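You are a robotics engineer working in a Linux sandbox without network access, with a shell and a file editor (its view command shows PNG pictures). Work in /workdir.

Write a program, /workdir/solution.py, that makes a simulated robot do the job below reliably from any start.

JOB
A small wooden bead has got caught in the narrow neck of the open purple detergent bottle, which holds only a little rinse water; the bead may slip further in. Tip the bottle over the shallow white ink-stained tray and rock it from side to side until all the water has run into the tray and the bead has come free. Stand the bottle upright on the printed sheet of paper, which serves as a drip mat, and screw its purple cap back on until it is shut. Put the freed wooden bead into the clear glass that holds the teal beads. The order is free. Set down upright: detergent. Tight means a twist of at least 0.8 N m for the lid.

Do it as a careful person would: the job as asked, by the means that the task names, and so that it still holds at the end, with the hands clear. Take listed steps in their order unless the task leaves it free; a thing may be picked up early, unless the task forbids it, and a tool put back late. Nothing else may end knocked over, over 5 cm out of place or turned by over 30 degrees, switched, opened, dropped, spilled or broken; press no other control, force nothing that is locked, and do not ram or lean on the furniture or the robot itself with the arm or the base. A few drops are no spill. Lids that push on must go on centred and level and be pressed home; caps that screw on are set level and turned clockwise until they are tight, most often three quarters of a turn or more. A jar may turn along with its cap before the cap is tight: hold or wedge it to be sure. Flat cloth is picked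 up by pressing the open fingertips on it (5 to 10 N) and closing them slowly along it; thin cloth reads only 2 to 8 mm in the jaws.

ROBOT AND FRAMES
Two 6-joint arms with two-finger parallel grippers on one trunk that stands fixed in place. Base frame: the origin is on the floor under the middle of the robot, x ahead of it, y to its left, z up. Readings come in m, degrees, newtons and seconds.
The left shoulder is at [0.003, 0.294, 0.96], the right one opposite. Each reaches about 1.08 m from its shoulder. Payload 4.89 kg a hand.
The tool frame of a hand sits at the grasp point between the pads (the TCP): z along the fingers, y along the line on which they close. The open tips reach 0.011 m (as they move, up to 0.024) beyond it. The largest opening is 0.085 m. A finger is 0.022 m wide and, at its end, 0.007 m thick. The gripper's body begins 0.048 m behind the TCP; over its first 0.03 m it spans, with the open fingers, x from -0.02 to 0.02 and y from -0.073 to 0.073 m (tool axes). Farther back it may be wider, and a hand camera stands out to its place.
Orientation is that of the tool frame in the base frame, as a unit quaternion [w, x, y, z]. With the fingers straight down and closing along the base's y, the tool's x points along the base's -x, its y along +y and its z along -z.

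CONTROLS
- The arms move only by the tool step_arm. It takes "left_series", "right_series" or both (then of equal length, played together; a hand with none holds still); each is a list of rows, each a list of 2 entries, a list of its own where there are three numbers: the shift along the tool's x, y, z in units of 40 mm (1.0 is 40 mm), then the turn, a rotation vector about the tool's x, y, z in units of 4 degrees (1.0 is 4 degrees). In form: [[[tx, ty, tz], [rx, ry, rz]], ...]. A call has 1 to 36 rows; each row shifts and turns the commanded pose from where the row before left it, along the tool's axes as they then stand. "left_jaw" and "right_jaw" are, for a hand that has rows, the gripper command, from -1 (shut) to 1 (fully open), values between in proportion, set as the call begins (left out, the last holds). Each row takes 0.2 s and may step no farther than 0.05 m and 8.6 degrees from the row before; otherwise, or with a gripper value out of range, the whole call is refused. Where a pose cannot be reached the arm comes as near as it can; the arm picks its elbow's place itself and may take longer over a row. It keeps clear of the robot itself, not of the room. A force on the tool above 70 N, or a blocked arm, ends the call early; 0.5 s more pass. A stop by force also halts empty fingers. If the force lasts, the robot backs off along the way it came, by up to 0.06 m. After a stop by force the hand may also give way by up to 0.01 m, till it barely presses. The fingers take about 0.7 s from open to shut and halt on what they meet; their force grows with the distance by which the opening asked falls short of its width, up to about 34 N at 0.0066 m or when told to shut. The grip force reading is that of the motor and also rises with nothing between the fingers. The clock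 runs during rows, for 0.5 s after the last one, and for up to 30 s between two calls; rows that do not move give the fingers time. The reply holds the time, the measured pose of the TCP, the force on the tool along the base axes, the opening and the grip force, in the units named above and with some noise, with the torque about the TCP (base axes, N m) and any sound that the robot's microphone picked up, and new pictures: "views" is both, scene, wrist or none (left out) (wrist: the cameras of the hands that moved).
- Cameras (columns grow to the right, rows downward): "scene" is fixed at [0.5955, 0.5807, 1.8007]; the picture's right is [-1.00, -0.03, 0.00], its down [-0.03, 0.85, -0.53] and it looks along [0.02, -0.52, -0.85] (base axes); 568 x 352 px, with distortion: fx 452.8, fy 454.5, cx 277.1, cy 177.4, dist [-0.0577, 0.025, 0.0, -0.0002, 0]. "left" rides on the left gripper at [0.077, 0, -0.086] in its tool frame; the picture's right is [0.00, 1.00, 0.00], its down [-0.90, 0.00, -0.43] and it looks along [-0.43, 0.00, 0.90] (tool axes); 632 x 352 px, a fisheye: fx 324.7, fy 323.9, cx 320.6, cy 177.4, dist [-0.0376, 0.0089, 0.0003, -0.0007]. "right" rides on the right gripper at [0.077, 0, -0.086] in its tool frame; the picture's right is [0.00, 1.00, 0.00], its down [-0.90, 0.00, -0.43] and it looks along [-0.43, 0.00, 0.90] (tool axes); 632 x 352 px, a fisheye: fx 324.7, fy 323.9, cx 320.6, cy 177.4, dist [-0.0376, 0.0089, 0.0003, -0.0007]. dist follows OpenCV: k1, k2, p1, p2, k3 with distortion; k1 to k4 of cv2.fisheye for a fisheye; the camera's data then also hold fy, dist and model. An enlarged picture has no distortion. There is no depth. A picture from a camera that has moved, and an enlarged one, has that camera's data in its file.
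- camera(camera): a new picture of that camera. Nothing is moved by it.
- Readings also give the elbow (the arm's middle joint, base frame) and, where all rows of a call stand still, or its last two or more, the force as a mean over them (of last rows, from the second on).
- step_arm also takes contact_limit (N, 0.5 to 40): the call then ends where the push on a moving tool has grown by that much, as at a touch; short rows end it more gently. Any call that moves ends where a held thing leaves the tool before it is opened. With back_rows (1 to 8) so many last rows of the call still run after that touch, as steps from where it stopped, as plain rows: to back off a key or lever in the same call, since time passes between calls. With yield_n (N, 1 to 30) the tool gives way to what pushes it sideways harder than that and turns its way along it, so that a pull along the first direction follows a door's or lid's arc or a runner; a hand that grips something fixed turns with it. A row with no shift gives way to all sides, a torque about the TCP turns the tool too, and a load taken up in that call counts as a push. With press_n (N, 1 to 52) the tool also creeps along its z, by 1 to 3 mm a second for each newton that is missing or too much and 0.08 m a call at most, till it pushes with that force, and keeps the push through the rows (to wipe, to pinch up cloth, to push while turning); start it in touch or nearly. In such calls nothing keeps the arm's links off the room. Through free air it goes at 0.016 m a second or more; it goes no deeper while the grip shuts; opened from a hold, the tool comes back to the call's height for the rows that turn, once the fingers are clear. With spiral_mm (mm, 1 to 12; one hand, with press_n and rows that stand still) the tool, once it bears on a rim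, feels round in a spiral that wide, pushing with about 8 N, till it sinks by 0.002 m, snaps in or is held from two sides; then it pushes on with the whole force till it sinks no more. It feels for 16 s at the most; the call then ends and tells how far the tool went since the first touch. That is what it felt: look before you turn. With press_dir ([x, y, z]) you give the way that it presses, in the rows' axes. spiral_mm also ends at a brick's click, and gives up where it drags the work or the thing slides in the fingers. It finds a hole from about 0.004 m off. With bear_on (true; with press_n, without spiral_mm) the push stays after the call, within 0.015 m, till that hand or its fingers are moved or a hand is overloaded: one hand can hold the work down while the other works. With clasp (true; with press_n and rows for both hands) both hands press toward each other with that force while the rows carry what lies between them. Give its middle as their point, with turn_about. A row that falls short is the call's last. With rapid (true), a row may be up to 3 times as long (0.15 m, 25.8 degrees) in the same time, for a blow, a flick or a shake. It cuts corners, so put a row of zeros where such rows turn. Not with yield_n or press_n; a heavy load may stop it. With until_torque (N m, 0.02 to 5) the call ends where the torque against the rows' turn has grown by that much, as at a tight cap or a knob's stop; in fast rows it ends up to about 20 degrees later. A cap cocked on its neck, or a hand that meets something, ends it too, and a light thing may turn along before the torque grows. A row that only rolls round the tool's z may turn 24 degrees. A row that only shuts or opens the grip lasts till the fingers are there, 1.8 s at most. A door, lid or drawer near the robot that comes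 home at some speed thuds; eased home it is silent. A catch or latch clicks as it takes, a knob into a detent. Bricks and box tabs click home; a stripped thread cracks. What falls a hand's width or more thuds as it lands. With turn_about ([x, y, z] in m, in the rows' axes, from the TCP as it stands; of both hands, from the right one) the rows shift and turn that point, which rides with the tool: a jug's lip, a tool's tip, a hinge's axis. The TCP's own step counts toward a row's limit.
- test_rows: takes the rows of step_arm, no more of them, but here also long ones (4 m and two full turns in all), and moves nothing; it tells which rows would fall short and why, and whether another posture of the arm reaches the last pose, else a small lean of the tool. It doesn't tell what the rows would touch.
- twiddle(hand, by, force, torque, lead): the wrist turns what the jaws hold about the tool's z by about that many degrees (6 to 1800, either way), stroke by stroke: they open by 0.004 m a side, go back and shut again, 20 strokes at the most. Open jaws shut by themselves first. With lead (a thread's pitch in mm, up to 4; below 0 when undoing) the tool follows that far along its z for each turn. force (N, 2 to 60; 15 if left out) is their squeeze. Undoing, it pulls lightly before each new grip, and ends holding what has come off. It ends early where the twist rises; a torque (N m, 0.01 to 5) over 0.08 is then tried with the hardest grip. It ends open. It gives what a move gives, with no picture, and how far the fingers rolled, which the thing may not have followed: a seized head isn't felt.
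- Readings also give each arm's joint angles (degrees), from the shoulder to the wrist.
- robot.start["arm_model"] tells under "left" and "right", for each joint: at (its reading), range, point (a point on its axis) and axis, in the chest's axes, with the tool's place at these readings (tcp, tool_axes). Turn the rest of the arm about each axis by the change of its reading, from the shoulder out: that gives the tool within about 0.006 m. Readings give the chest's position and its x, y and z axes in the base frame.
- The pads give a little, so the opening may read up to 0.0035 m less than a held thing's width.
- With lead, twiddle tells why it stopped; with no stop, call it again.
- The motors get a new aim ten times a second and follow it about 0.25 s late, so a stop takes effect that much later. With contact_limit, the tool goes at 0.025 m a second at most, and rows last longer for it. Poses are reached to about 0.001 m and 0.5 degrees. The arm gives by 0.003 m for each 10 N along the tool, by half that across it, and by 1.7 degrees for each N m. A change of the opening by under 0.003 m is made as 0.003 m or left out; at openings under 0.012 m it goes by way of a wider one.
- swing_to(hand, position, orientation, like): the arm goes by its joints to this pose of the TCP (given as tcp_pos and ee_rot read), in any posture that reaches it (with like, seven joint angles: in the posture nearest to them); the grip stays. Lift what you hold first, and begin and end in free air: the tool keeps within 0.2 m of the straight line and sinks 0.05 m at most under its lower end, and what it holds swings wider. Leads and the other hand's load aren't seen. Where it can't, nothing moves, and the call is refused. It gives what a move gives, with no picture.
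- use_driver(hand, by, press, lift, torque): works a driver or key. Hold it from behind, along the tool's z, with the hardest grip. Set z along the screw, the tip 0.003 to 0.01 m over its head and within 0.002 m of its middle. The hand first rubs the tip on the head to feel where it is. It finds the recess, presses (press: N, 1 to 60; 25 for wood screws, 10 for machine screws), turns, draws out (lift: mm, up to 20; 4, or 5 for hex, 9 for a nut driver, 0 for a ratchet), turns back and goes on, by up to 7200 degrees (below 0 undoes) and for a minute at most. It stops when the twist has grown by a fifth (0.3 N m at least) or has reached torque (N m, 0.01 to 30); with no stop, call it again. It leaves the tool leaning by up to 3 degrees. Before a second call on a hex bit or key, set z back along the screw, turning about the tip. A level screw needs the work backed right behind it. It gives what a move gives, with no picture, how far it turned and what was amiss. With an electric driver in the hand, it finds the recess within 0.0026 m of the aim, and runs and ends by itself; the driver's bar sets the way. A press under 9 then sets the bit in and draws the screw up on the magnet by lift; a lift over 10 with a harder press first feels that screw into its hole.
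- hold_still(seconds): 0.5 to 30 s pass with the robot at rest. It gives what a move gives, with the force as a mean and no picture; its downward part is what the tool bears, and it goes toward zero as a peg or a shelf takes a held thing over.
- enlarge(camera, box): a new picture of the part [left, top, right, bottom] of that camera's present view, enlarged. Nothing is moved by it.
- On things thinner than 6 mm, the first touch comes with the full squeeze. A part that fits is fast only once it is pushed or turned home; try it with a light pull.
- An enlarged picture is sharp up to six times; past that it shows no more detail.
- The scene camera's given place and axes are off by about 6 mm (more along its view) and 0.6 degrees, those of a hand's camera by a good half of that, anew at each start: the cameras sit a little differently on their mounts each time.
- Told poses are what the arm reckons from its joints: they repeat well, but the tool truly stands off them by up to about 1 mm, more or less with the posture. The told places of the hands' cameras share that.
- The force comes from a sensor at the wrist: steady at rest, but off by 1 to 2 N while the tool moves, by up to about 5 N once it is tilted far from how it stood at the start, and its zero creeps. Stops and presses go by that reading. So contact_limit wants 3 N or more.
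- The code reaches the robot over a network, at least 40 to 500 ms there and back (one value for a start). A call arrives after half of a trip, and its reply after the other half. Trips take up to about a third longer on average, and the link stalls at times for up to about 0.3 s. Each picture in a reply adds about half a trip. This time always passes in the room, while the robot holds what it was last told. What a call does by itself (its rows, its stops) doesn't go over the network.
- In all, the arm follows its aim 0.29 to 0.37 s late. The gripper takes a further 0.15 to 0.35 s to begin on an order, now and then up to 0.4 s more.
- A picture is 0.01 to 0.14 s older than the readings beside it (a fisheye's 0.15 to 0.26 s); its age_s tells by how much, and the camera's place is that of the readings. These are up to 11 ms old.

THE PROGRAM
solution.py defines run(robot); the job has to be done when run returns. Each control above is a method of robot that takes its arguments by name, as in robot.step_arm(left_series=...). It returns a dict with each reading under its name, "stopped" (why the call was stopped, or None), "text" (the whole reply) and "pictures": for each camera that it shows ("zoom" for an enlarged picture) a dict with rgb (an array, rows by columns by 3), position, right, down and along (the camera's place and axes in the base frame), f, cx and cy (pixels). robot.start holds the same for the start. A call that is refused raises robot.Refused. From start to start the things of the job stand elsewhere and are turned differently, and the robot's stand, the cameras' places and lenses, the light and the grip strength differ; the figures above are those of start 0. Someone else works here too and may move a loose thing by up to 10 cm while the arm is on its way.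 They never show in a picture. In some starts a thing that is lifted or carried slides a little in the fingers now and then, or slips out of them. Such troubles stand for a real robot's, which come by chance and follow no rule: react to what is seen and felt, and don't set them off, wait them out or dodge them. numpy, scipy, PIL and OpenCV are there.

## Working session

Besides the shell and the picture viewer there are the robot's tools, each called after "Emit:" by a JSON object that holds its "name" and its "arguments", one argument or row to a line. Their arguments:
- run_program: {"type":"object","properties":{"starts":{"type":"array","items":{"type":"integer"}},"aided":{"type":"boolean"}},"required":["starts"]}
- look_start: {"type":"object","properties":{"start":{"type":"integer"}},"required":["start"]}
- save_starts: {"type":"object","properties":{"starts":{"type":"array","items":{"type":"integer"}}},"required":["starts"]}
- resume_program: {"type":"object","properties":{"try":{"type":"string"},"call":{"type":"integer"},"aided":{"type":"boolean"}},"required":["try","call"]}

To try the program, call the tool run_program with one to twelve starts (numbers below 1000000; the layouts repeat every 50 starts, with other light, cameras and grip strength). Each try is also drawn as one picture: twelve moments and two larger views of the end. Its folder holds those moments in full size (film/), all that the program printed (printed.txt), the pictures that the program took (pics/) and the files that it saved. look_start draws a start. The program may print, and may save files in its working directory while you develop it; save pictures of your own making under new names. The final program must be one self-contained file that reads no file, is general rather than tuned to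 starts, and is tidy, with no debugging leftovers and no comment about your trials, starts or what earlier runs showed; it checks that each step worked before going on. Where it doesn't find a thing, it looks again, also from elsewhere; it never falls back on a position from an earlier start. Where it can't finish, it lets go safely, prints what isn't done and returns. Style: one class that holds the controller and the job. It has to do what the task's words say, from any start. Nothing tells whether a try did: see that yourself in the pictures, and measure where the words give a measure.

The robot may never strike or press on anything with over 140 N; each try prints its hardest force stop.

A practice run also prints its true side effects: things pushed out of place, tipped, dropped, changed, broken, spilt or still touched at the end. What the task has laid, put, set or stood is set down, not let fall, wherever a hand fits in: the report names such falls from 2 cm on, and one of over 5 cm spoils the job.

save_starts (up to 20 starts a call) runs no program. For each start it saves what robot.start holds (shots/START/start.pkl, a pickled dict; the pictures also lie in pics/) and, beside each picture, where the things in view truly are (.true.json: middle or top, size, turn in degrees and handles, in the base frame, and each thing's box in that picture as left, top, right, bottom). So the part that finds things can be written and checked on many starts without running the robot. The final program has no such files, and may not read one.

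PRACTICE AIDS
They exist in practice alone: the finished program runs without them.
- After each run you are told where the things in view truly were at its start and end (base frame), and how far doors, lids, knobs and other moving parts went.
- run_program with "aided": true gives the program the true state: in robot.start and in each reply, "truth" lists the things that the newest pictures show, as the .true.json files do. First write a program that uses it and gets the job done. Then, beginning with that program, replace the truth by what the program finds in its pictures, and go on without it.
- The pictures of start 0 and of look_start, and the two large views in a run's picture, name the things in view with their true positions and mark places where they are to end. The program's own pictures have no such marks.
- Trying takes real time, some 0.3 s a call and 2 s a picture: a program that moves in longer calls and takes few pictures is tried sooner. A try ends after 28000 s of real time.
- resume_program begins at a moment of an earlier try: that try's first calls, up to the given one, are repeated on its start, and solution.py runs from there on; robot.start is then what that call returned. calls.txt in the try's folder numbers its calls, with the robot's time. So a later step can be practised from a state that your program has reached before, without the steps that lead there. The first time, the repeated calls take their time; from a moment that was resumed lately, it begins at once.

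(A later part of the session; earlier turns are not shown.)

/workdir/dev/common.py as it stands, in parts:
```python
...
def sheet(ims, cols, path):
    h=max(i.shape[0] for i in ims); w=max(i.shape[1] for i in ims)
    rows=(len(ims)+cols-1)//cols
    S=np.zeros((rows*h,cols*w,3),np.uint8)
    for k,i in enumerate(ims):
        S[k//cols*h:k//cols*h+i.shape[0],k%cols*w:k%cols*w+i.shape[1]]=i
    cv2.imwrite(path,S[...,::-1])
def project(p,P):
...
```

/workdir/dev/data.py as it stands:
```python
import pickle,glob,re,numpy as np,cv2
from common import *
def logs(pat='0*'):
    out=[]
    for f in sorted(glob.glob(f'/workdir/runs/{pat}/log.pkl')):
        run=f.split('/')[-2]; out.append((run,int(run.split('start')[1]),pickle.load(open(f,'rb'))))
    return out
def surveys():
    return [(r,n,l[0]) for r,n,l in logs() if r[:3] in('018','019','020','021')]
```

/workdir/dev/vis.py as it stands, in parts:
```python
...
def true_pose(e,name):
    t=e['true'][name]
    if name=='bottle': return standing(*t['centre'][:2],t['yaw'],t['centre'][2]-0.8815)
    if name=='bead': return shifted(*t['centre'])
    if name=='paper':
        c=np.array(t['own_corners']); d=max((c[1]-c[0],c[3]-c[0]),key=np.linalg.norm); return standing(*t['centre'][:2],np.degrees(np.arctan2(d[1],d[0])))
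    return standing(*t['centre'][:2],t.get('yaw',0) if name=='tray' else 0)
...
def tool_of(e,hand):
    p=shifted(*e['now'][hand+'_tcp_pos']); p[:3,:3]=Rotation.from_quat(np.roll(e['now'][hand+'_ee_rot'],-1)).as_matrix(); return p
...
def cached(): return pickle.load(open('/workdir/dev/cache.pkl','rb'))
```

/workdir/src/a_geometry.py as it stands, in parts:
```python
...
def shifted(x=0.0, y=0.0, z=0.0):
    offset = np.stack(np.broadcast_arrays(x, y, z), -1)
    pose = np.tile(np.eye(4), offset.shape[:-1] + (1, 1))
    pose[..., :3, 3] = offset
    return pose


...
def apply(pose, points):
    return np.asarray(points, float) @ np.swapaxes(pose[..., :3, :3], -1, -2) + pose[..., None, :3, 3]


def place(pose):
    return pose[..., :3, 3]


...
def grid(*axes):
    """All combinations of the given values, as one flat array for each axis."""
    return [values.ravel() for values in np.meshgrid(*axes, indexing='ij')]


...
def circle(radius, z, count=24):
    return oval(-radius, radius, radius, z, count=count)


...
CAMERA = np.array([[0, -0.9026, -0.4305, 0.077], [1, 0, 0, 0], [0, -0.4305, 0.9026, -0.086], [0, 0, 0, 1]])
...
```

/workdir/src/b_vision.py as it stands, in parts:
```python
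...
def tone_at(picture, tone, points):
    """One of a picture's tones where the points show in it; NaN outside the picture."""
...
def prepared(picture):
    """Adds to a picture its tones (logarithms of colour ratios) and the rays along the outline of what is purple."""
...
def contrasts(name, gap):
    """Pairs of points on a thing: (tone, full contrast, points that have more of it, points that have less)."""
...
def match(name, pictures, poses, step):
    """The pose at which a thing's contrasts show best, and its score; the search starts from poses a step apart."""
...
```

View /workdir/view/a.png

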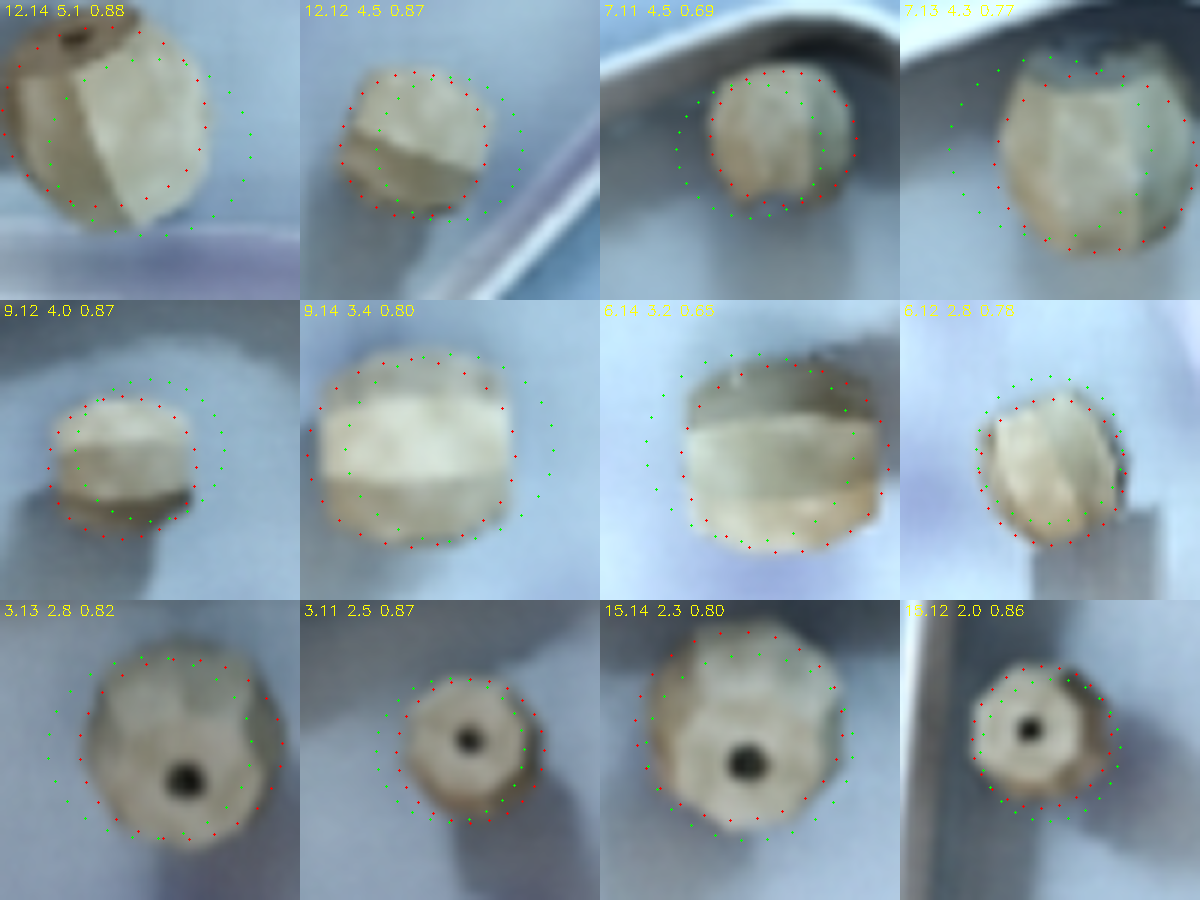

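```bash
cd /workdir/dev; cat > ev10.py <<'E'
from vis import *
np.set_printoptions(precision=1)
raw={n:l for r,n,l in logs('01[89]*')}
for n,i,e in cached():
    if not e['shots'] or e['name'] not in('tray','bead') or not i or e['held']['right']: continue
    p=[prepared(p) for p in e['shots'].values()][:1]; T=true_pose(e,'bead')
    if place(T)[2]>.76: continue
    P,s=match('bead',p,T@shifted(*grid(*[np.arange(-.03,.031,.005)]*2)),.005)
    T2=true_pose(e,'tray'); m=np.arange(-.018,.019,.009)
    P2,s2=match('tray',p,T2@shifted(*grid(m,m)),.009)
    A=p[0]['axes']
    told=np.array(raw[n][i]['shots']['left']['position'])
    print(n,i,'bead',A@(place(P)-place(T))*1000,'tray',A@(place(P2)-place(T2))*1000,'%.2f'%s2,'corr',A@(p[0]['position']-told)*1000,'cam',(np.linalg.inv(tool_of(e,'left'))@[*p[0]['position'],1])[:3]*1000, 'ax',np.degrees(Rotation.from_matrix((tool_of(e,'left')@CAMERA)[:3,:3].T@A.T).as_rotvec()))
E
python3 ev10.py
```

```text
18 10 bead [-0.4 -1.7 -0.2] tray [-1.4 -2.8 -0.4] 0.78 corr [-0.8  4.2  2.7] cam [ 73.7  -0.7 -84.7] ax [0.1 0.1 0.1]
18 12 bead [-0.8 -1.7 -0.8] tray [-0.4 -4.5 -2.1] 0.65 corr [-1.9  3.5  2.9] cam [ 73.5  -0.5 -84.9] ax [ 0.2 -0.1  0.1]
3 11 bead [2.5 0.1 0.0] tray [ 1.9 -0.7 -0.1] 0.84 corr [0.0 0.0 0.0] cam [ 76.8  -1.6 -86.0] ax [ 0.0 -0.0 -0.0]
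3 13 bead [2.8 0.1 0.1] tray [ 2.6 -2.3 -1.1] 0.60 corr [0.0 0.0 0.0] cam [ 77.3  -1.5 -86.0] ax [ 0.0 -0.0  0.1]
7 11 bead [ 4.1 -1.7 -0.3] tray [ 2.4 -2.0 -0.3] 0.74 corr [0.0 0.0 0.0] cam [ 76.9   1.3 -86.2] ax [ 0.1 -0.1 -0.1]
7 13 bead [4.1 1.4 0.6] tray [ 3.3 -2.2 -1.0] 0.57 corr [0.0 0.0 0.0] cam [ 77.0   1.4 -86.2] ax [ 0.0 -0.0 -0.0]
1 12 bead [-0.0 -1.1 -0.2] tray [ 1.0 -2.0 -0.3] 0.89 corr [-0.3 -4.3  3.6] cam [ 77.3   0.5 -81.5] ax [ 0.0 -0.0  0.1]
1 14 bead [-0.0 -1.0 -0.5] tray [ 1.0 -2.7 -1.3] 0.80 corr [ 0.3 -3.9  3.2] cam [ 77.2   0.4 -81.6] ax [0.1 0.0 0.1]
10 12 bead [ 0.0 -1.1 -0.2] tray [ 0.8 -2.0 -0.4] 0.77 corr [ 3.9 -1.8  3.1] cam [ 75.3   3.8 -83.0] ax [ 0.1 -0.1 -0.1]
10 14 bead [0.9 0.6 0.3] tray [-0.1 -2.7 -1.3] 0.57 corr [ 2.5 -0.9  3.1] cam [ 75.4   3.6 -82.9] ax [ 0.0  0.1 -0.1]
11 12 bead [-1.4 -0.8 -0.1] tray [-1.8 -3.1 -0.4] 0.84 corr [-3.0 -3.7  3.4] cam [ 79.1  -1.6 -81.5] ax [ 0.1  0.1 -0.0]
11 14 bead [-1.1 -0.5 -0.2] tray [-3.6 -1.5 -0.7] 0.43 corr [-1.3 -2.7  3.9] cam [ 79.2  -1.4 -81.4] ax [ 0.1 -0.0 -0.1]
11 15 bead [-0.8  0.2  0.0] tray [-2.0 -0.1 -0.0] 0.87 corr [-0.6 -2.3  3.4] cam [ 79.2  -1.3 -81.4] ax [ 0.1 -0.1 -0.1]
11 17 bead [-0.4 -0.3 -0.2] tray [-2.7 -1.5 -0.7] 0.54 corr [-1.0 -2.5  3.7] cam [ 79.2  -1.3 -81.3] ax [ 0.0 -0.1 -0.0]
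11 18 bead [-1.0  0.7  0.1] tray [-2.1  0.8  0.2] 0.87 corr [-0.6 -2.4  3.6] cam [ 79.2  -1.5 -81.4] ax [ 0.1  0.0 -0.1]
11 20 bead [-1.0  0.5  0.2] tray [-3.3 -2.1 -1.0] 0.57 corr [-1.6 -2.5  4.0] cam [ 79.1  -1.4 -81.4] ax [ 0.1 -0.0 -0.0]
11 21 bead [-0.8  0.2  0.0] tray [-2.1  0.8  0.2] 0.87 corr [-0.6 -2.5  3.5] cam [ 79.2  -1.3 -81.3] ax [ 0.0 -0.1 -0.0]
11 23 bead [-0.5  0.3  0.1] tray [-2.5 -1.5 -0.7] 0.51 corr [-1.6 -2.5  4.2] cam [ 79.1  -1.4 -81.5] ax [ 0.1 -0.0 -0.1]
11 24 bead [-0.6  0.9  0.2] tray [-2.1  0.8  0.2] 0.84 corr [-0.6 -2.4  3.7] cam [ 79.2  -1.2 -81.4] ax [ 0.1 -0.1  0.0]
11 26 bead [-1.2  0.1  0.0] tray [-3.3 -2.1 -1.0] 0.56 corr [-1.4 -2.7  3.7] cam [ 79.1  -1.5 -81.5] ax [ 0.1 -0.0 -0.0]
11 27 bead [-1.2 -0.1 -0.0] tray [-3.0 -0.3 -0.0] 0.84 corr [-0.5 -2.6  3.7] cam [ 79.1  -1.3 -81.5] ax [ 0.1 -0.1  0.0]
11 29 bead [-0.8 -0.1 -0.0] tray [-3.6 -1.5 -0.7] 0.46 corr [-1.6 -2.3  3.7] cam [ 79.2  -1.4 -81.4] ax [ 0.1 -0.0 -0.0]
12 12 bead [-4.4 -0.5 -0.1] tray [-3.6 -2.0 -0.4] 0.80 corr [0.0 0.0 0.0] cam [ 76.1  -1.7 -86.3] ax [-0.0  0.0 -0.0]
12 14 bead [-4.1 -2.8 -1.3] tray [-2.8 -3.8 -1.8] 0.69 corr [0.0 0.0 0.0] cam [ 77.4  -1.8 -86.0] ax [ 0.0  0.0 -0.0]
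13 12 bead [ 1.0 -0.7 -0.1] tray [0.1 1.0 0.1] 0.88 corr [0.0 0.0 0.0] cam [ 76.0   2.0 -86.2] ax [-0.1  0.0  0.1]
13 14 bead [ 1.5 -0.4 -0.2] tray [0.1 0.9 0.4] 0.67 corr [0.0 0.0 0.0] cam [ 75.7   1.4 -86.0] ax [-0.0  0.1  0.0]
15 12 bead [-1.1 -1.6 -0.3] tray [-1.8 -2.2 -0.3] 0.82 corr [-3.1 -1.2 -0.8] cam [ 77.4  -2.2 -86.7] ax [-0.1  0.1  0.2]
15 14 bead [-0.9 -1.9 -0.9] tray [-0.4 -4.5 -2.1] 0.66 corr [-1.3 -1.1 -1.4] cam [ 77.4  -2.1 -86.6] ax [-0.1 -0.0 -0.0]
2 12 bead [ 0.6 -0.0  0.0] tray [-0.9  0.5  0.1] 0.79 corr [-2.0 -2.7  4.3] cam [ 75.5  -1.8 -81.3] ax [0.0 0.1 0.1]
2 14 bead [0.5 0.1 0.0] tray [-1.3 -0.5 -0.3] 0.69 corr [-1.2 -2.5  4.1] cam [ 75.5  -1.7 -81.4] ax [ 0.1 -0.0  0.1]
4 12 bead [-1.1 -1.1 -0.2] tray [-1.3 -1.8 -0.3] 0.80 corr [-1.1  1.3  5.2] cam [ 75.2  -1.0 -81.3] ax [ 0.0 -0.0 -0.1]
4 14 bead [-0.8 -1.3 -0.6] tray [-1.0 -0.9 -0.4] 0.68 corr [-0.5  0.5  5.7] cam [ 75.3  -0.9 -81.2] ax [ 0.0 -0.1 -0.1]
6 12 bead [0.3 2.7 0.6] tray [0.2 1.0 0.2] 0.84 corr [0.0 0.0 0.0] cam [ 75.4  -0.5 -86.6] ax [-0.0  0.1 -0.0]
6 14 bead [3.1 1.0 0.5] tray [2.0 0.4 0.2] 0.53 corr [0.0 0.0 0.0] cam [ 75.9   0.6 -85.8] ax [0.0 0.1 0.0]
8 11 bead [0.0 0.0 0.0] tray [ 0.2 -1.4 -0.2] 0.80 corr [-0.1 -1.5 -1.7] cam [ 77.3  -1.2 -87.5] ax [-0.0  0.0  0.0]
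8 13 bead [ 0.3 -0.4 -0.2] tray [ 0.4 -2.5 -1.2] 0.66 corr [-0.2 -1.4 -2.3] cam [ 77.1  -1.1 -87.7] ax [ 0.1 -0.0  0.0]
9 12 bead [-3.3  2.2  0.3] tray [-3.5 -0.8 -0.3] 0.77 corr [0.0 0.0 0.0] cam [ 76.5  -1.7 -86.1] ax [-0.0 -0.0  0.0]
9 14 bead [-3.3  0.5  0.2] tray [-2.9 -1.9 -0.9] 0.53 corr [0.0 0.0 0.0] cam [ 76.6  -2.2 -86.4] ax [0.1 0.0 0.0]
```

```bash
cd /workdir/dev; cat > ev11.py <<'E'
from vis import *
np.set_printoptions(precision=1)
m=np.arange(-.009,.0091,.003)
for r,n,l in logs('01[89]*'):
  for c in ('left','right'):
    out=[]
    for i,e in enumerate(l):
        if c in (e['cameras'] if i else ('left','right')) and e['now'][c+'_grip_width']>.084:
            p=prepared(e['shots'][c]); T=tool_of(e,c)
            P,s=match('fingers',[p],T@shifted(*grid(m,m,m)),.003)
            out.append((s,*(p['axes']@(p['position']-place(P))-CAMERA[:3,:3].T@place(CAMERA))*1000))
    out=np.array(out); b=out[out[:,0].argmax()]
    print(n,c[0],'best %.2f'%b[0],b[1:],' '.join('%.2f:%.1f'%(o[0],np.linalg.norm(o[1:]-b[1:])) for o in out))
E
python3 ev11.py
```

```text
18 l best 0.82 [-0.6  2.3  2.6] 0.71:0.3 0.82:0.0 0.49:7.2 0.51:7.6 0.78:0.6 0.75:0.8 0.78:1.1 0.79:1.7 0.57:1.8
18 r best 0.77 [ 0.9 -0.5  5.1] 0.53:5.8 0.72:0.5 0.53:6.4 0.53:6.4 0.77:0.0 0.51:6.0
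21 l best 0.78 [ 1.3 -1.9  1.2] 0.72:1.1 0.44:16.3 0.68:0.9 0.51:7.2 0.47:7.5 0.77:0.6 0.78:0.0
21 r best 0.63 [4.2 1.0 3.6] 0.61:0.4 0.48:8.1 0.63:0.0 0.58:0.6
3 l best 0.70 [-4.9 -0.7  1.9] 0.70:0.0 0.29:19.7 0.51:7.3 0.48:7.7 0.49:15.4 0.47:6.7 0.58:1.1 0.68:0.6 0.53:6.5 0.51:1.9
3 r best 0.75 [-0.8 -1.8  4.3] 0.51:0.8 0.48:5.6 0.58:1.5 0.52:6.4 0.51:6.6 0.75:0.0 0.50:6.5
7 l best 0.72 [-3.5 -0.7  4.0] 0.72:0.0 0.40:18.6 0.48:17.8 0.36:2.6 0.39:2.3 0.61:6.8 0.55:2.5 0.63:0.8 0.47:7.6 0.49:2.2
7 r best 0.74 [-1.8 -4.4  3.1] 0.36:7.1 0.37:7.1 0.74:0.0 0.36:7.1 0.52:1.9 0.73:0.2
1 l best 0.78 [ 0.4 -2.2  4.0] 0.66:0.3 0.39:6.6 0.78:0.0 0.57:6.4 0.50:1.4 0.55:6.2 0.72:0.2 0.39:4.1 0.49:2.2 0.57:1.9
1 r best 0.75 [-1.7 -0.0  1.1] 0.44:6.4 0.39:6.9 0.62:0.6 0.40:6.7 0.49:6.9 0.75:0.0 0.42:7.1
10 l best 0.81 [3.8 0.1 3.5] 0.63:0.7 0.46:14.9 0.69:0.5 0.51:1.5 0.52:1.3 0.53:1.3 0.81:0.0 0.79:0.3 0.56:1.1 0.52:6.2
10 r best 0.79 [ 1.9 -1.5 -4.3] 0.55:1.8 0.53:2.1 0.79:0.0 0.52:1.6 0.51:7.0 0.69:0.3 0.48:1.8
11 l best 0.77 [-1.4 -4.1  3.3] 0.71:1.1 0.49:7.8 0.69:6.5 0.44:7.5 0.37:8.3 0.43:5.5 0.59:7.4 0.64:7.0 0.65:1.0 0.77:0.0
11 r best 0.75 [-0.4 -0.6  1.0] 0.55:0.3 0.47:6.2 0.71:0.4 0.48:6.1 0.49:7.0 0.75:0.0
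12 l best 0.66 [1.3 0.8 4.1] 0.66:0.0 0.51:1.9 0.56:6.9 0.44:6.9 0.44:6.9 0.44:6.9 0.47:1.7 0.54:6.6 0.61:0.1 0.43:9.1
12 r best 0.79 [ 1.1  3.8 -4.2] 0.54:0.8 0.48:1.1 0.76:0.4 0.51:1.2 0.63:1.5 0.79:0.0 0.56:0.1
13 l best 0.65 [ 0.0 -0.3  1.0] 0.65:0.0 0.36:7.3 0.51:6.4 0.61:6.0 0.59:6.4 0.61:6.0 0.47:1.4 0.56:5.8 0.64:0.5 0.52:2.5
13 r best 0.69 [2.7 2.8 0.6] 0.54:1.4 0.51:1.7 0.60:0.7 0.51:1.9 0.33:7.2 0.69:0.0 0.49:6.5
14 l best 0.75 [-1.1 -0.5  0.3] 0.70:0.6 0.64:0.2 0.62:7.1 0.53:1.8 0.53:6.4 0.40:7.6 0.75:0.0 0.57:7.0 0.60:6.9
14 r best 0.69 [-2.2 -2.9  7.2] 0.47:6.1 0.42:2.0 0.69:0.0 0.47:5.8 0.53:1.6
15 l best 0.85 [-2.2  0.2 -0.8] 0.73:0.3 0.50:1.8 0.47:6.8 0.53:1.6 0.55:1.5 0.53:1.6 0.72:0.4 0.73:0.5 0.68:0.5 0.85:0.0
15 r best 0.80 [0.4 0.3 3.5] 0.46:1.6 0.45:1.5 0.80:0.0 0.50:6.5 0.50:1.8 0.77:0.5 0.55:0.8
2 l best 0.76 [-1.7 -0.7  4.9] 0.72:0.3 0.27:10.4 0.45:8.1 0.48:6.6 0.52:6.3 0.52:6.2 0.74:0.5 0.76:0.0 0.69:0.2 0.36:7.6
2 r best 0.76 [-2.2 -0.8 10.6] 0.54:0.6 0.54:0.8 0.76:0.0 0.55:1.1 0.42:2.0 0.74:0.2 0.55:1.3
4 l best 0.79 [-1.0 -0.5  5.1] 0.63:0.7 0.62:0.3 0.79:0.0 0.40:12.1 0.45:7.2 0.58:1.1 0.50:7.3 0.50:7.2 0.70:0.3 0.50:2.2
4 r best 0.76 [-1.3 -2.8  3.1] 0.56:0.1 0.45:6.3 0.76:0.0 0.53:0.2 0.43:6.6 0.68:0.3 0.51:0.4
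6 l best 0.69 [-1.1 -0.3 -0.3] 0.69:0.0 0.49:2.1 0.68:6.2 0.52:6.4 0.54:6.3 0.52:8.4 0.63:6.0 0.58:6.7 0.67:0.1 0.49:7.1
6 r best 0.75 [-2.1  1.2  1.8] 0.47:2.3 0.39:1.9 0.75:0.0 0.40:1.7 0.52:6.5 0.74:0.3 0.55:0.9
8 l best 0.81 [-1.1  0.4 -1.5] 0.70:0.4 0.60:0.1 0.39:10.7 0.41:11.8 0.36:6.4 0.81:0.0 0.70:0.4 0.66:0.3 0.48:2.2
8 r best 0.85 [0.3 0.9 3.0] 0.51:1.4 0.85:0.0 0.48:1.7 0.63:0.4 0.70:0.7 0.48:1.6
9 l best 0.69 [-0.6 -2.2 -0.6] 0.66:1.4 0.42:2.9 0.60:7.4 0.53:8.1 0.42:7.9 0.49:6.2 0.69:0.0 0.59:7.0 0.47:7.8 0.61:8.2
9 r best 0.72 [-1.8  2.7 -2.2] 0.47:1.8 0.45:1.9 0.62:0.2 0.45:1.9 0.51:6.7 0.72:0.0 0.52:0.3
```

```bash
cd /workdir/dev; cat > ev12.py <<'E'
from vis import *
m=np.arange(-.009,.0091,.003); ims=[]
L={n:l for r,n,l in logs('01[89]*')}
for n,ks in((6,(0,2,6,8)),(11,(0,2,7,9))):
    c='left'; es=[e for i,e in enumerate(L[n]) if c in (e['cameras'] if i else ('left','right')) and e['now'][c+'_grip_width']>.084]
    for k in ks:
        e=es[k]; p=prepared(e['shots'][c]); T=tool_of(e,c)
        P,s=match('fingers',[p],T@shifted(*grid(m,m,m)),.003)
        im=cv2.resize((255*(p['rgb']/255.)**.6).astype(np.uint8),None,fx=3,fy=3,interpolation=cv2.INTER_CUBIC)
        for t,f,a,b in contrasts('fingers',0):
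            for u in project(p,apply(P,a)): cv2.circle(im,tuple(((u+.5)*3).astype(int).tolist()),2,(255,0,0),-1)
        im=np.hstack([im[640:,480:780],im[640:,1140:1440]]); cv2.putText(im,'%d %d %.2f'%(n,k,s),(3,15),0,.5,(255,255,0),1); ims.append(im)
sheet(ims,2,'/workdir/view/a.png')
E
python3 ev12.py
```

```text
(no output)
```

View /workdir/view/a.png

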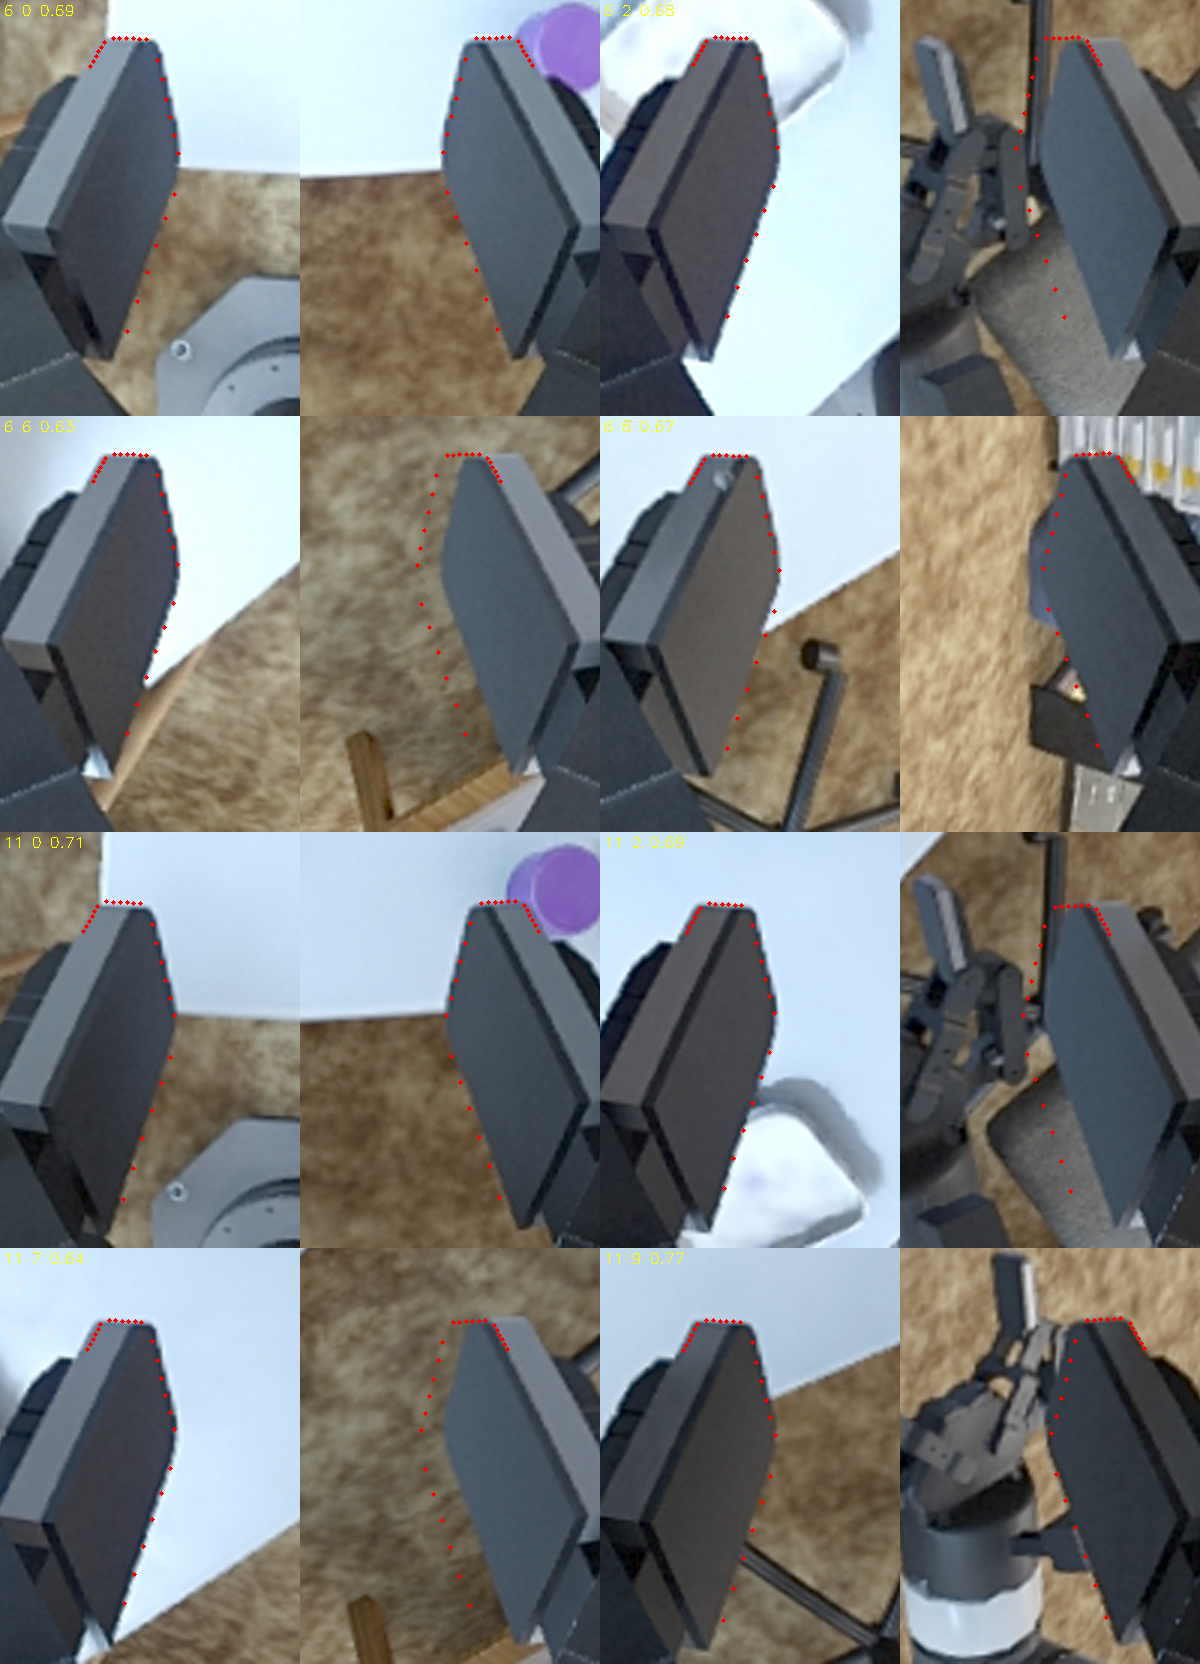

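```bash
cd /workdir/dev; cat > ev11.py <<'E'
from vis import *
np.set_printoptions(precision=1)
m=np.arange(-.009,.0091,.003)
for r,n,l in logs('01[89]*'):
  for c in ('left','right'):
    out=[]; red=0
    for i,e in enumerate(l):
        if c in (e['cameras'] if i else ('left','right')) and e['now'][c+'_grip_width']>.084:
            p=prepared(e['shots'][c]); T=tool_of(e,c); red=np.maximum(red,p['red'])
            P,s=match('fingers',[dict(p,red=red)],T@shifted(*grid(m,m,m)),.003)
            out.append((s,*(p['axes']@(p['position']-place(P))-CAMERA[:3,:3].T@place(CAMERA))*1000))
    out=np.array(out); b=out[out[:,0].argmax()]
    print(n,c[0],'best %.2f'%b[0],b[1:],' '.join('%.2f:%.1f'%(o[0],np.linalg.norm(o[1:]-b[1:])) for o in out))
E
python3 ev11.py
```

```text
18 l best 0.84 [-0.3  2.6  2.8] 0.71:0.6 0.84:0.0 0.75:0.6 0.73:0.5 0.77:0.6 0.78:0.9 0.78:0.5 0.77:0.7 0.72:0.7
18 r best 0.62 [ 1.3 -0.9  4.1] 0.53:4.7 0.52:1.8 0.62:0.0 0.51:1.6 0.54:1.6 0.54:1.7
21 l best 0.76 [ 1.1 -2.0  0.7] 0.72:0.6 0.65:0.8 0.74:0.2 0.69:0.7 0.72:0.3 0.76:0.0 0.75:0.6
21 r best 0.76 [4.6 1.2 4.1] 0.61:0.2 0.58:0.2 0.76:0.0 0.76:0.4
3 l best 0.81 [-5.1 -0.5  2.1] 0.70:0.3 0.63:0.2 0.62:1.1 0.80:0.2 0.80:0.2 0.81:0.0 0.80:0.2 0.80:0.1 0.80:0.2 0.70:0.3
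3 r best 0.53 [-0.9 -0.7  3.6] 0.51:1.8 0.51:1.9 0.53:0.2 0.53:0.0 0.47:0.3 0.50:0.2 0.50:0.3
7 l best 0.80 [-3.2 -0.4  3.4] 0.72:0.7 0.76:0.5 0.80:0.4 0.79:0.5 0.79:0.4 0.80:0.0 0.75:0.0 0.72:0.4 0.70:0.5 0.67:0.4
7 r best 0.73 [-1.8 -4.3  2.8] 0.36:6.8 0.37:6.8 0.73:0.0 0.72:0.3 0.65:0.5 0.68:0.2
1 l best 0.80 [ 0.3 -1.9  4.0] 0.66:0.3 0.68:0.4 0.80:0.2 0.80:0.0 0.80:0.3 0.79:0.0 0.79:0.1 0.80:0.2 0.80:0.2 0.79:0.3
1 r best 0.51 [-1.5  1.5  0.2] 0.44:6.1 0.45:0.5 0.51:0.1 0.51:0.2 0.50:0.2 0.51:0.2 0.51:0.0
10 l best 0.80 [3.9 0.1 3.4] 0.63:0.7 0.66:0.6 0.80:0.0 0.53:1.2 0.53:1.2 0.55:1.0 0.55:1.2 0.54:1.2 0.55:1.1 0.54:1.2
10 r best 0.73 [ 1.8 -1.2 -4.0] 0.55:1.7 0.55:2.0 0.71:0.3 0.73:0.0 0.51:7.3 0.61:0.3 0.62:0.4
11 l best 0.81 [-1.2 -3.9  2.7] 0.71:0.5 0.77:0.3 0.81:0.0 0.77:0.3 0.74:0.6 0.74:0.6 0.75:0.4 0.76:0.5 0.74:0.1 0.75:0.5
11 r best 0.71 [-0.2 -0.4  1.2] 0.55:0.2 0.49:6.4 0.71:0.0 0.70:0.3 0.51:1.4 0.52:1.3
12 l best 0.78 [1.2 0.8 4.7] 0.66:0.6 0.71:0.5 0.78:0.0 0.66:0.7 0.66:0.7 0.66:0.7 0.67:0.7 0.66:1.3 0.57:1.8 0.57:1.7
12 r best 0.69 [ 1.1  3.8 -5.0] 0.54:0.5 0.50:0.8 0.62:0.9 0.68:0.6 0.58:1.1 0.69:0.0 0.65:1.0
13 l best 0.71 [-0.1  0.1  0.9] 0.65:0.5 0.65:0.5 0.53:1.3 0.55:1.0 0.54:1.0 0.54:1.0 0.53:1.2 0.53:1.2 0.71:0.0 0.70:0.1
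13 r best 0.60 [2.6 2.7 1.4] 0.54:1.9 0.54:2.2 0.60:0.0 0.59:1.1 0.53:6.6 0.53:6.8 0.52:7.2
14 l best 0.82 [-1.0 -0.3 -0.0] 0.70:0.4 0.75:0.4 0.80:0.3 0.81:0.2 0.81:0.1 0.81:0.3 0.82:0.2 0.81:0.5 0.82:0.0
14 r best 0.70 [-2.2 -2.9  7.2] 0.47:6.1 0.51:1.1 0.70:0.0 0.68:0.4 0.69:0.5
15 l best 0.73 [-2.1  0.4 -0.8] 0.73:0.0 0.71:0.3 0.67:0.2 0.63:0.2 0.63:0.3 0.63:0.2 0.65:0.2 0.64:0.1 0.65:0.1 0.64:0.2
15 r best 0.78 [0.4 0.3 3.5] 0.46:1.6 0.57:0.5 0.78:0.0 0.76:0.2 0.53:1.5 0.53:1.7 0.53:1.7
2 l best 0.79 [-1.5 -0.8  4.7] 0.72:0.2 0.65:0.4 0.71:0.2 0.71:0.3 0.71:0.2 0.71:0.3 0.79:0.0 0.78:0.3 0.78:0.2 0.78:0.2
2 r best 0.75 [-2.1 -0.9 10.5] 0.54:0.5 0.56:0.7 0.71:0.4 0.75:0.0 0.68:0.4 0.67:0.3 0.65:0.6
4 l best 0.77 [-1.1 -0.4  5.1] 0.63:0.6 0.56:1.7 0.76:0.3 0.77:0.0 0.76:0.3 0.77:0.2 0.76:0.3 0.76:0.1 0.76:0.3 0.76:0.2
4 r best 0.75 [-1.5 -2.6  3.2] 0.56:0.2 0.51:1.2 0.75:0.2 0.75:0.0 0.54:1.5 0.54:1.4 0.53:1.6
6 l best 0.85 [-1.1 -0.2  0.3] 0.69:0.6 0.78:0.6 0.83:0.3 0.84:0.0 0.85:0.4 0.85:0.0 0.85:0.6 0.83:0.2 0.84:0.4 0.83:0.6
6 r best 0.73 [-2.1  1.2  1.8] 0.47:2.3 0.48:2.3 0.73:0.0 0.73:0.4 0.50:1.7 0.51:1.8 0.51:1.7
8 l best 0.81 [-0.9  0.5 -1.5] 0.70:0.3 0.77:0.2 0.80:0.4 0.81:0.0 0.81:0.5 0.80:0.5 0.72:0.3 0.71:0.4 0.72:0.2
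8 r best 0.81 [0.3 0.9 3.0] 0.51:1.4 0.81:0.0 0.81:0.3 0.53:1.7 0.68:0.3 0.69:0.6
9 l best 0.77 [-0.3 -2.0 -1.4] 0.66:0.6 0.68:1.1 0.75:0.9 0.75:0.2 0.75:0.2 0.75:0.2 0.74:0.2 0.76:0.2 0.75:0.3 0.77:0.0
9 r best 0.62 [-2.0  2.7 -2.0] 0.47:1.9 0.47:2.0 0.62:0.4 0.62:0.0 0.61:0.2 0.62:0.2 0.61:0.3
```

```bash
cd /workdir/dev; cat > ev11.py <<'E'
from vis import *
np.set_printoptions(precision=1)
m=np.arange(-.009,.0091,.003)
for r,n,l in logs('01[89]*'):
  for c in ('left','right'):
    out=[]; out2=[]; reds=[]
    for i,e in enumerate(l):
        if c in (e['cameras'] if i else ('left','right')) and e['now'][c+'_grip_width']>.084:
            p=prepared(e['shots'][c]); T=tool_of(e,c); reds.append(p['red'])
            P,s=match('fingers',[dict(p,red=np.mean(reds,0))],T@shifted(*grid(m,m,m)),.003)
            out.append((s,*(p['axes']@(p['position']-place(P))-CAMERA[:3,:3].T@place(CAMERA))*1000))
            P,s=match('fingers',[p],T@shifted(*grid(m,m,m)),.003)
            q=min(np.tanh((tone_at(p,t,apply(P,a))-tone_at(p,t,apply(P,b)))/f).mean() for t,f,a,b in contrasts('fingers',.003))
            out2.append((q,*(p['axes']@(p['position']-place(P))-CAMERA[:3,:3].T@place(CAMERA))*1000))
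    out=np.array(out);out2=np.array(out2); b=out2[out2[:,0].argmax()]
    print(n,c[0],'mean',' '.join('%.2f:%.1f'%(o[0],np.linalg.norm(o[1:]-b[1:])) for o in out[:6]),'| min',' '.join('%.2f:%.1f'%(o[0],np.linalg.norm(o[1:]-b[1:])) for o in out2[:8]))
E
python3 ev11.py
```

```text
18 l mean 0.71:0.8 0.84:0.8 0.78:0.6 0.69:0.6 0.72:0.5 0.73:0.4 | min 0.71:0.8 0.76:1.1 0.34:6.3 0.39:6.8 0.76:0.6 0.72:0.6 0.77:0.0 0.75:0.7
18 r mean 0.53:5.8 0.65:0.4 0.61:0.1 0.56:6.4 0.64:0.0 0.63:0.6 | min 0.40:5.8 0.62:0.5 0.42:6.4 0.36:6.4 0.75:0.0 0.43:6.0
21 l mean 0.72:1.1 0.46:7.5 0.50:7.1 0.49:6.9 0.46:7.1 0.45:7.6 | min 0.71:1.1 0.23:16.3 0.44:0.9 0.42:7.2 0.42:7.5 0.75:0.6 0.75:0.0
21 r mean 0.61:0.4 0.58:0.5 0.62:0.7 0.62:0.6 | min 0.44:0.4 0.44:8.1 0.48:0.0 0.41:0.6
3 l mean 0.70:0.6 0.35:5.8 0.44:5.8 0.39:5.1 0.34:5.1 0.37:6.0 | min 0.58:0.6 0.09:20.1 0.25:7.2 0.18:7.2 0.31:15.0 0.32:6.2 0.47:1.0 0.61:0.0
3 r mean 0.51:0.8 0.50:1.0 0.60:0.6 0.58:0.4 0.57:0.3 0.59:0.0 | min 0.32:0.8 0.30:5.6 0.56:1.5 0.36:6.4 0.33:6.6 0.71:0.0 0.32:6.5
7 l mean 0.72:0.0 0.57:0.4 0.55:0.2 0.52:1.7 0.42:2.3 0.54:1.7 | min 0.71:0.0 0.16:18.6 0.29:17.8 0.29:2.6 0.36:2.3 0.33:6.8 0.54:2.5 0.47:0.8
7 r mean 0.36:7.1 0.36:7.1 0.43:6.9 0.42:6.9 0.44:6.9 0.46:6.7 | min 0.31:7.1 0.33:7.1 0.72:0.0 0.31:7.1 0.47:1.9 0.72:0.2
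1 l mean 0.66:0.3 0.46:6.2 0.64:0.3 0.63:0.2 0.62:0.2 0.62:0.2 | min 0.62:0.3 0.27:6.6 0.74:0.0 0.39:6.4 0.25:1.4 0.32:6.2 0.65:0.2 0.22:4.1
1 r mean 0.44:6.4 0.42:7.0 0.47:6.8 0.45:6.7 0.46:6.9 0.49:6.5 | min 0.28:6.4 0.26:6.9 0.51:0.6 0.23:6.7 0.32:6.9 0.68:0.0 0.42:7.1
10 l mean 0.63:0.7 0.46:6.4 0.49:6.5 0.48:7.1 0.42:1.0 0.44:1.0 | min 0.54:0.7 0.26:14.9 0.60:0.5 0.51:1.5 0.51:1.3 0.53:1.3 0.80:0.0 0.75:0.3
10 r mean 0.55:1.8 0.54:2.1 0.57:1.7 0.55:1.6 0.53:1.7 0.54:1.6 | min 0.50:1.8 0.51:2.1 0.73:0.0 0.47:1.6 0.33:7.0 0.65:0.3 0.46:1.8
11 l mean 0.71:1.1 0.53:7.0 0.62:6.7 0.56:6.9 0.51:6.9 0.45:6.9 | min 0.66:1.1 0.48:7.8 0.47:6.5 0.26:7.5 0.13:8.3 0.40:5.5 0.31:7.4 0.39:7.0
11 r mean 0.55:0.2 0.47:6.4 0.59:0.0 0.57:0.2 0.56:0.6 0.60:0.6 | min 0.42:0.2 0.33:6.4 0.70:0.0 0.33:6.3 0.31:7.3 0.70:0.4
12 l mean 0.66:0.0 0.64:0.6 0.55:6.5 0.53:6.4 0.52:6.4 0.51:6.4 | min 0.65:0.0 0.43:1.9 0.30:6.9 0.40:6.9 0.40:6.9 0.40:6.9 0.47:1.7 0.34:6.6
12 r mean 0.54:0.8 0.50:1.1 0.60:0.9 0.57:0.9 0.58:0.7 0.63:0.7 | min 0.48:0.8 0.43:1.1 0.74:0.4 0.44:1.2 0.52:1.5 0.75:0.0 0.42:0.1
13 l mean 0.65:0.0 0.40:7.2 0.41:7.0 0.46:6.5 0.50:6.4 0.52:6.4 | min 0.57:0.0 0.16:7.3 0.40:6.4 0.44:6.0 0.40:6.4 0.41:6.0 0.40:1.4 0.33:5.8
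13 r mean 0.54:1.4 0.53:1.7 0.53:6.2 0.51:6.6 0.49:6.4 0.50:6.6 | min 0.32:1.4 0.28:1.7 0.51:0.7 0.27:1.9 0.32:7.2 0.67:0.0 0.28:6.5
14 l mean 0.70:0.6 0.70:0.6 0.68:0.3 0.66:0.5 0.63:1.0 0.59:1.5 | min 0.70:0.6 0.60:0.2 0.37:7.1 0.34:1.8 0.39:6.4 0.37:7.6 0.71:0.0 0.26:7.0
14 r mean 0.47:6.1 0.50:1.1 0.57:1.0 0.53:1.2 0.56:1.2 | min 0.28:6.1 0.41:2.0 0.68:0.0 0.30:5.8 0.51:1.6
15 l mean 0.73:0.3 0.54:1.6 0.49:1.8 0.50:1.6 0.51:1.7 0.52:1.6 | min 0.68:0.3 0.43:1.8 0.18:6.8 0.52:1.6 0.54:1.5 0.52:1.6 0.70:0.4 0.70:0.5
15 r mean 0.46:1.6 0.46:1.5 0.66:0.0 0.63:0.2 0.52:1.3 0.54:1.4 | min 0.46:1.6 0.44:1.5 0.78:0.0 0.32:6.5 0.46:1.8 0.75:0.5 0.41:0.8
2 l mean 0.72:0.3 0.36:6.9 0.36:8.3 0.44:6.0 0.46:6.3 0.48:6.2 | min 0.70:0.3 0.04:10.4 0.29:8.1 0.16:6.6 0.28:6.3 0.25:6.2 0.74:0.5 0.74:0.0
2 r mean 0.54:0.6 0.55:0.8 0.59:0.3 0.58:0.4 0.51:1.8 0.59:0.8 | min 0.38:0.6 0.40:0.8 0.72:0.0 0.42:1.1 0.40:2.0 0.71:0.2 0.43:1.3
4 l mean 0.63:0.7 0.64:0.6 0.70:0.3 0.63:0.5 0.48:1.5 0.48:1.4 | min 0.52:0.7 0.61:0.3 0.77:0.0 0.16:12.1 0.23:7.2 0.42:1.1 0.45:7.3 0.42:7.2
4 r mean 0.56:0.1 0.52:0.5 0.63:0.0 0.60:0.2 0.56:0.6 0.58:0.3 | min 0.41:0.1 0.26:6.3 0.75:0.0 0.35:0.2 0.32:6.6 0.64:0.3 0.33:0.4
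6 l mean 0.69:0.0 0.69:0.0 0.71:0.2 0.66:0.2 0.57:6.3 0.56:6.4 | min 0.67:0.0 0.30:2.1 0.43:6.2 0.27:6.4 0.25:6.3 0.44:8.4 0.38:6.0 0.28:6.7
6 r mean 0.47:2.3 0.42:1.9 0.49:1.8 0.46:1.6 0.46:1.5 0.48:1.8 | min 0.43:2.3 0.33:1.9 0.74:0.0 0.35:1.7 0.35:6.5 0.70:0.3 0.39:0.9
8 l mean 0.70:0.4 0.69:0.1 0.47:6.0 0.43:6.4 0.42:6.4 0.44:6.7 | min 0.61:0.4 0.43:0.1 0.30:10.7 0.25:11.8 0.36:6.4 0.79:0.0 0.64:0.4 0.65:0.3
8 r mean 0.51:1.4 0.74:0.5 0.68:0.6 0.55:1.4 0.56:1.3 0.54:1.4 | min 0.46:1.4 0.85:0.0 0.40:1.7 0.52:0.4 0.67:0.7 0.41:1.6
9 l mean 0.66:0.0 0.46:6.3 0.56:1.1 0.52:5.7 0.48:6.1 0.43:6.1 | min 0.61:0.0 0.42:2.7 0.27:6.1 0.43:6.9 0.24:6.7 0.46:5.2 0.58:1.4 0.28:5.6
9 r mean 0.47:1.8 0.46:1.9 0.48:1.8 0.48:1.9 0.48:1.7 0.57:0.0 | min 0.41:1.8 0.39:1.9 0.58:0.2 0.40:1.9 0.31:6.7 0.67:0.0 0.35:0.3
```

```bash
cd /workdir/runs; ls 019_start1 019_start1/film | head -40; cat 019_start1/printed.txt | head -50; sed -n 1,200p 019_start1/calls.txt | cut -c1-150 | awk 'NR%4==0' | head -40; grep -l weight */printed.txt; grep weight 015_start0/printed.txt 01[67]*/printed.txt
```

```text
019_start1:
calls.txt
film
film.png
log.pkl
pics
printed.txt
solution.py

019_start1/film:
00_0s.png
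01_20s.png
02_43s.png
03_65s.png
04_86s.png
05_106s.png
06_126s.png
07_152s.png
08_190s.png
09_228s.png
10_269s.png
11_306s.png
bead [0.605, 0.199, 0.92] in tray [-0.039 -0.014  0.18 ]
  MOVED 33 86 bottle right [-0.009  0.001  0.065] [-0.008 -0.004  0.066] tilt 112
bead [0.582, 0.227, 0.753] in tray [-0.011  0.01   0.013]
  MOVED 41 120 bottle right [-0.008 -0.004  0.066] [-0.004 -0.009  0.064] tilt 83
  MOVED 42 126 bottle right [-0.004 -0.009  0.064] [-0.009 -0.009  0.064] tilt 1
  MOVED 45 131 bottle right [-0.009 -0.009  0.064] [-0.013 -0.009  0.063] tilt 3
  MOVED 47 136 bottle right [-0.013 -0.009  0.063] [-0.017 -0.009  0.056] tilt 0
cap seat 0.24969954739428657 [0.5, -0.1, 1.1] [-2.1, -0.6, -2.1]
tight -100.2 1.07
  MOVED 83 232 cap left [0.001 0.    0.013] [-0.002  0.002  0.013] tilt 0
  MOVED 89 240 bottle right [-0.01   0.007  0.063] [-0.021  0.008  0.06 ] tilt 0
bead [0.582, 0.227, 0.753] in tray [-0.011  0.01   0.013]
bead wall 0.0323 short 0.0003 width 0.0197
  MOVED 109 290 bead left [0.006 0.    0.017] [0.01  0.001 0.012] tilt 89
  MOVED 114 299 bead left [0.01  0.001 0.012] [ 0.006 -0.002  0.048] tilt 96
4 6.6 s camera
8 14.7 s camera
12 22.1 s step_arm
16 34.9 s step_arm
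20 49.7 s step_arm
24 54.7 s step_arm
28 71.0 s step_arm
32 80.2 s step_arm
36 92.2 s camera
40 115.3 s step_arm
44 125.9 s camera
48 138.6 s step_arm
52 150.3 s camera
56 154.9 s step_arm
60 162.7 s camera
64 176.4 s camera
68 184.1 s step_arm
72 208.8 s step_arm
76 221.9 s step_arm
80 226.5 s step_arm
84 234.4 s step_arm
88 238.1 s camera
92 256.0 s step_arm
96 261.8 s camera
100 273.7 s camera
104 280.4 s step_arm
108 286.2 s camera
112 295.8 s step_arm
116 302.8 s camera
015_start0/printed.txt
018_start18/printed.txt
018_start21/printed.txt
018_start3/printed.txt
018_start7/printed.txt
015_start0/printed.txt:weights [0.28 0.78 0.34 0.41 0.44]
```

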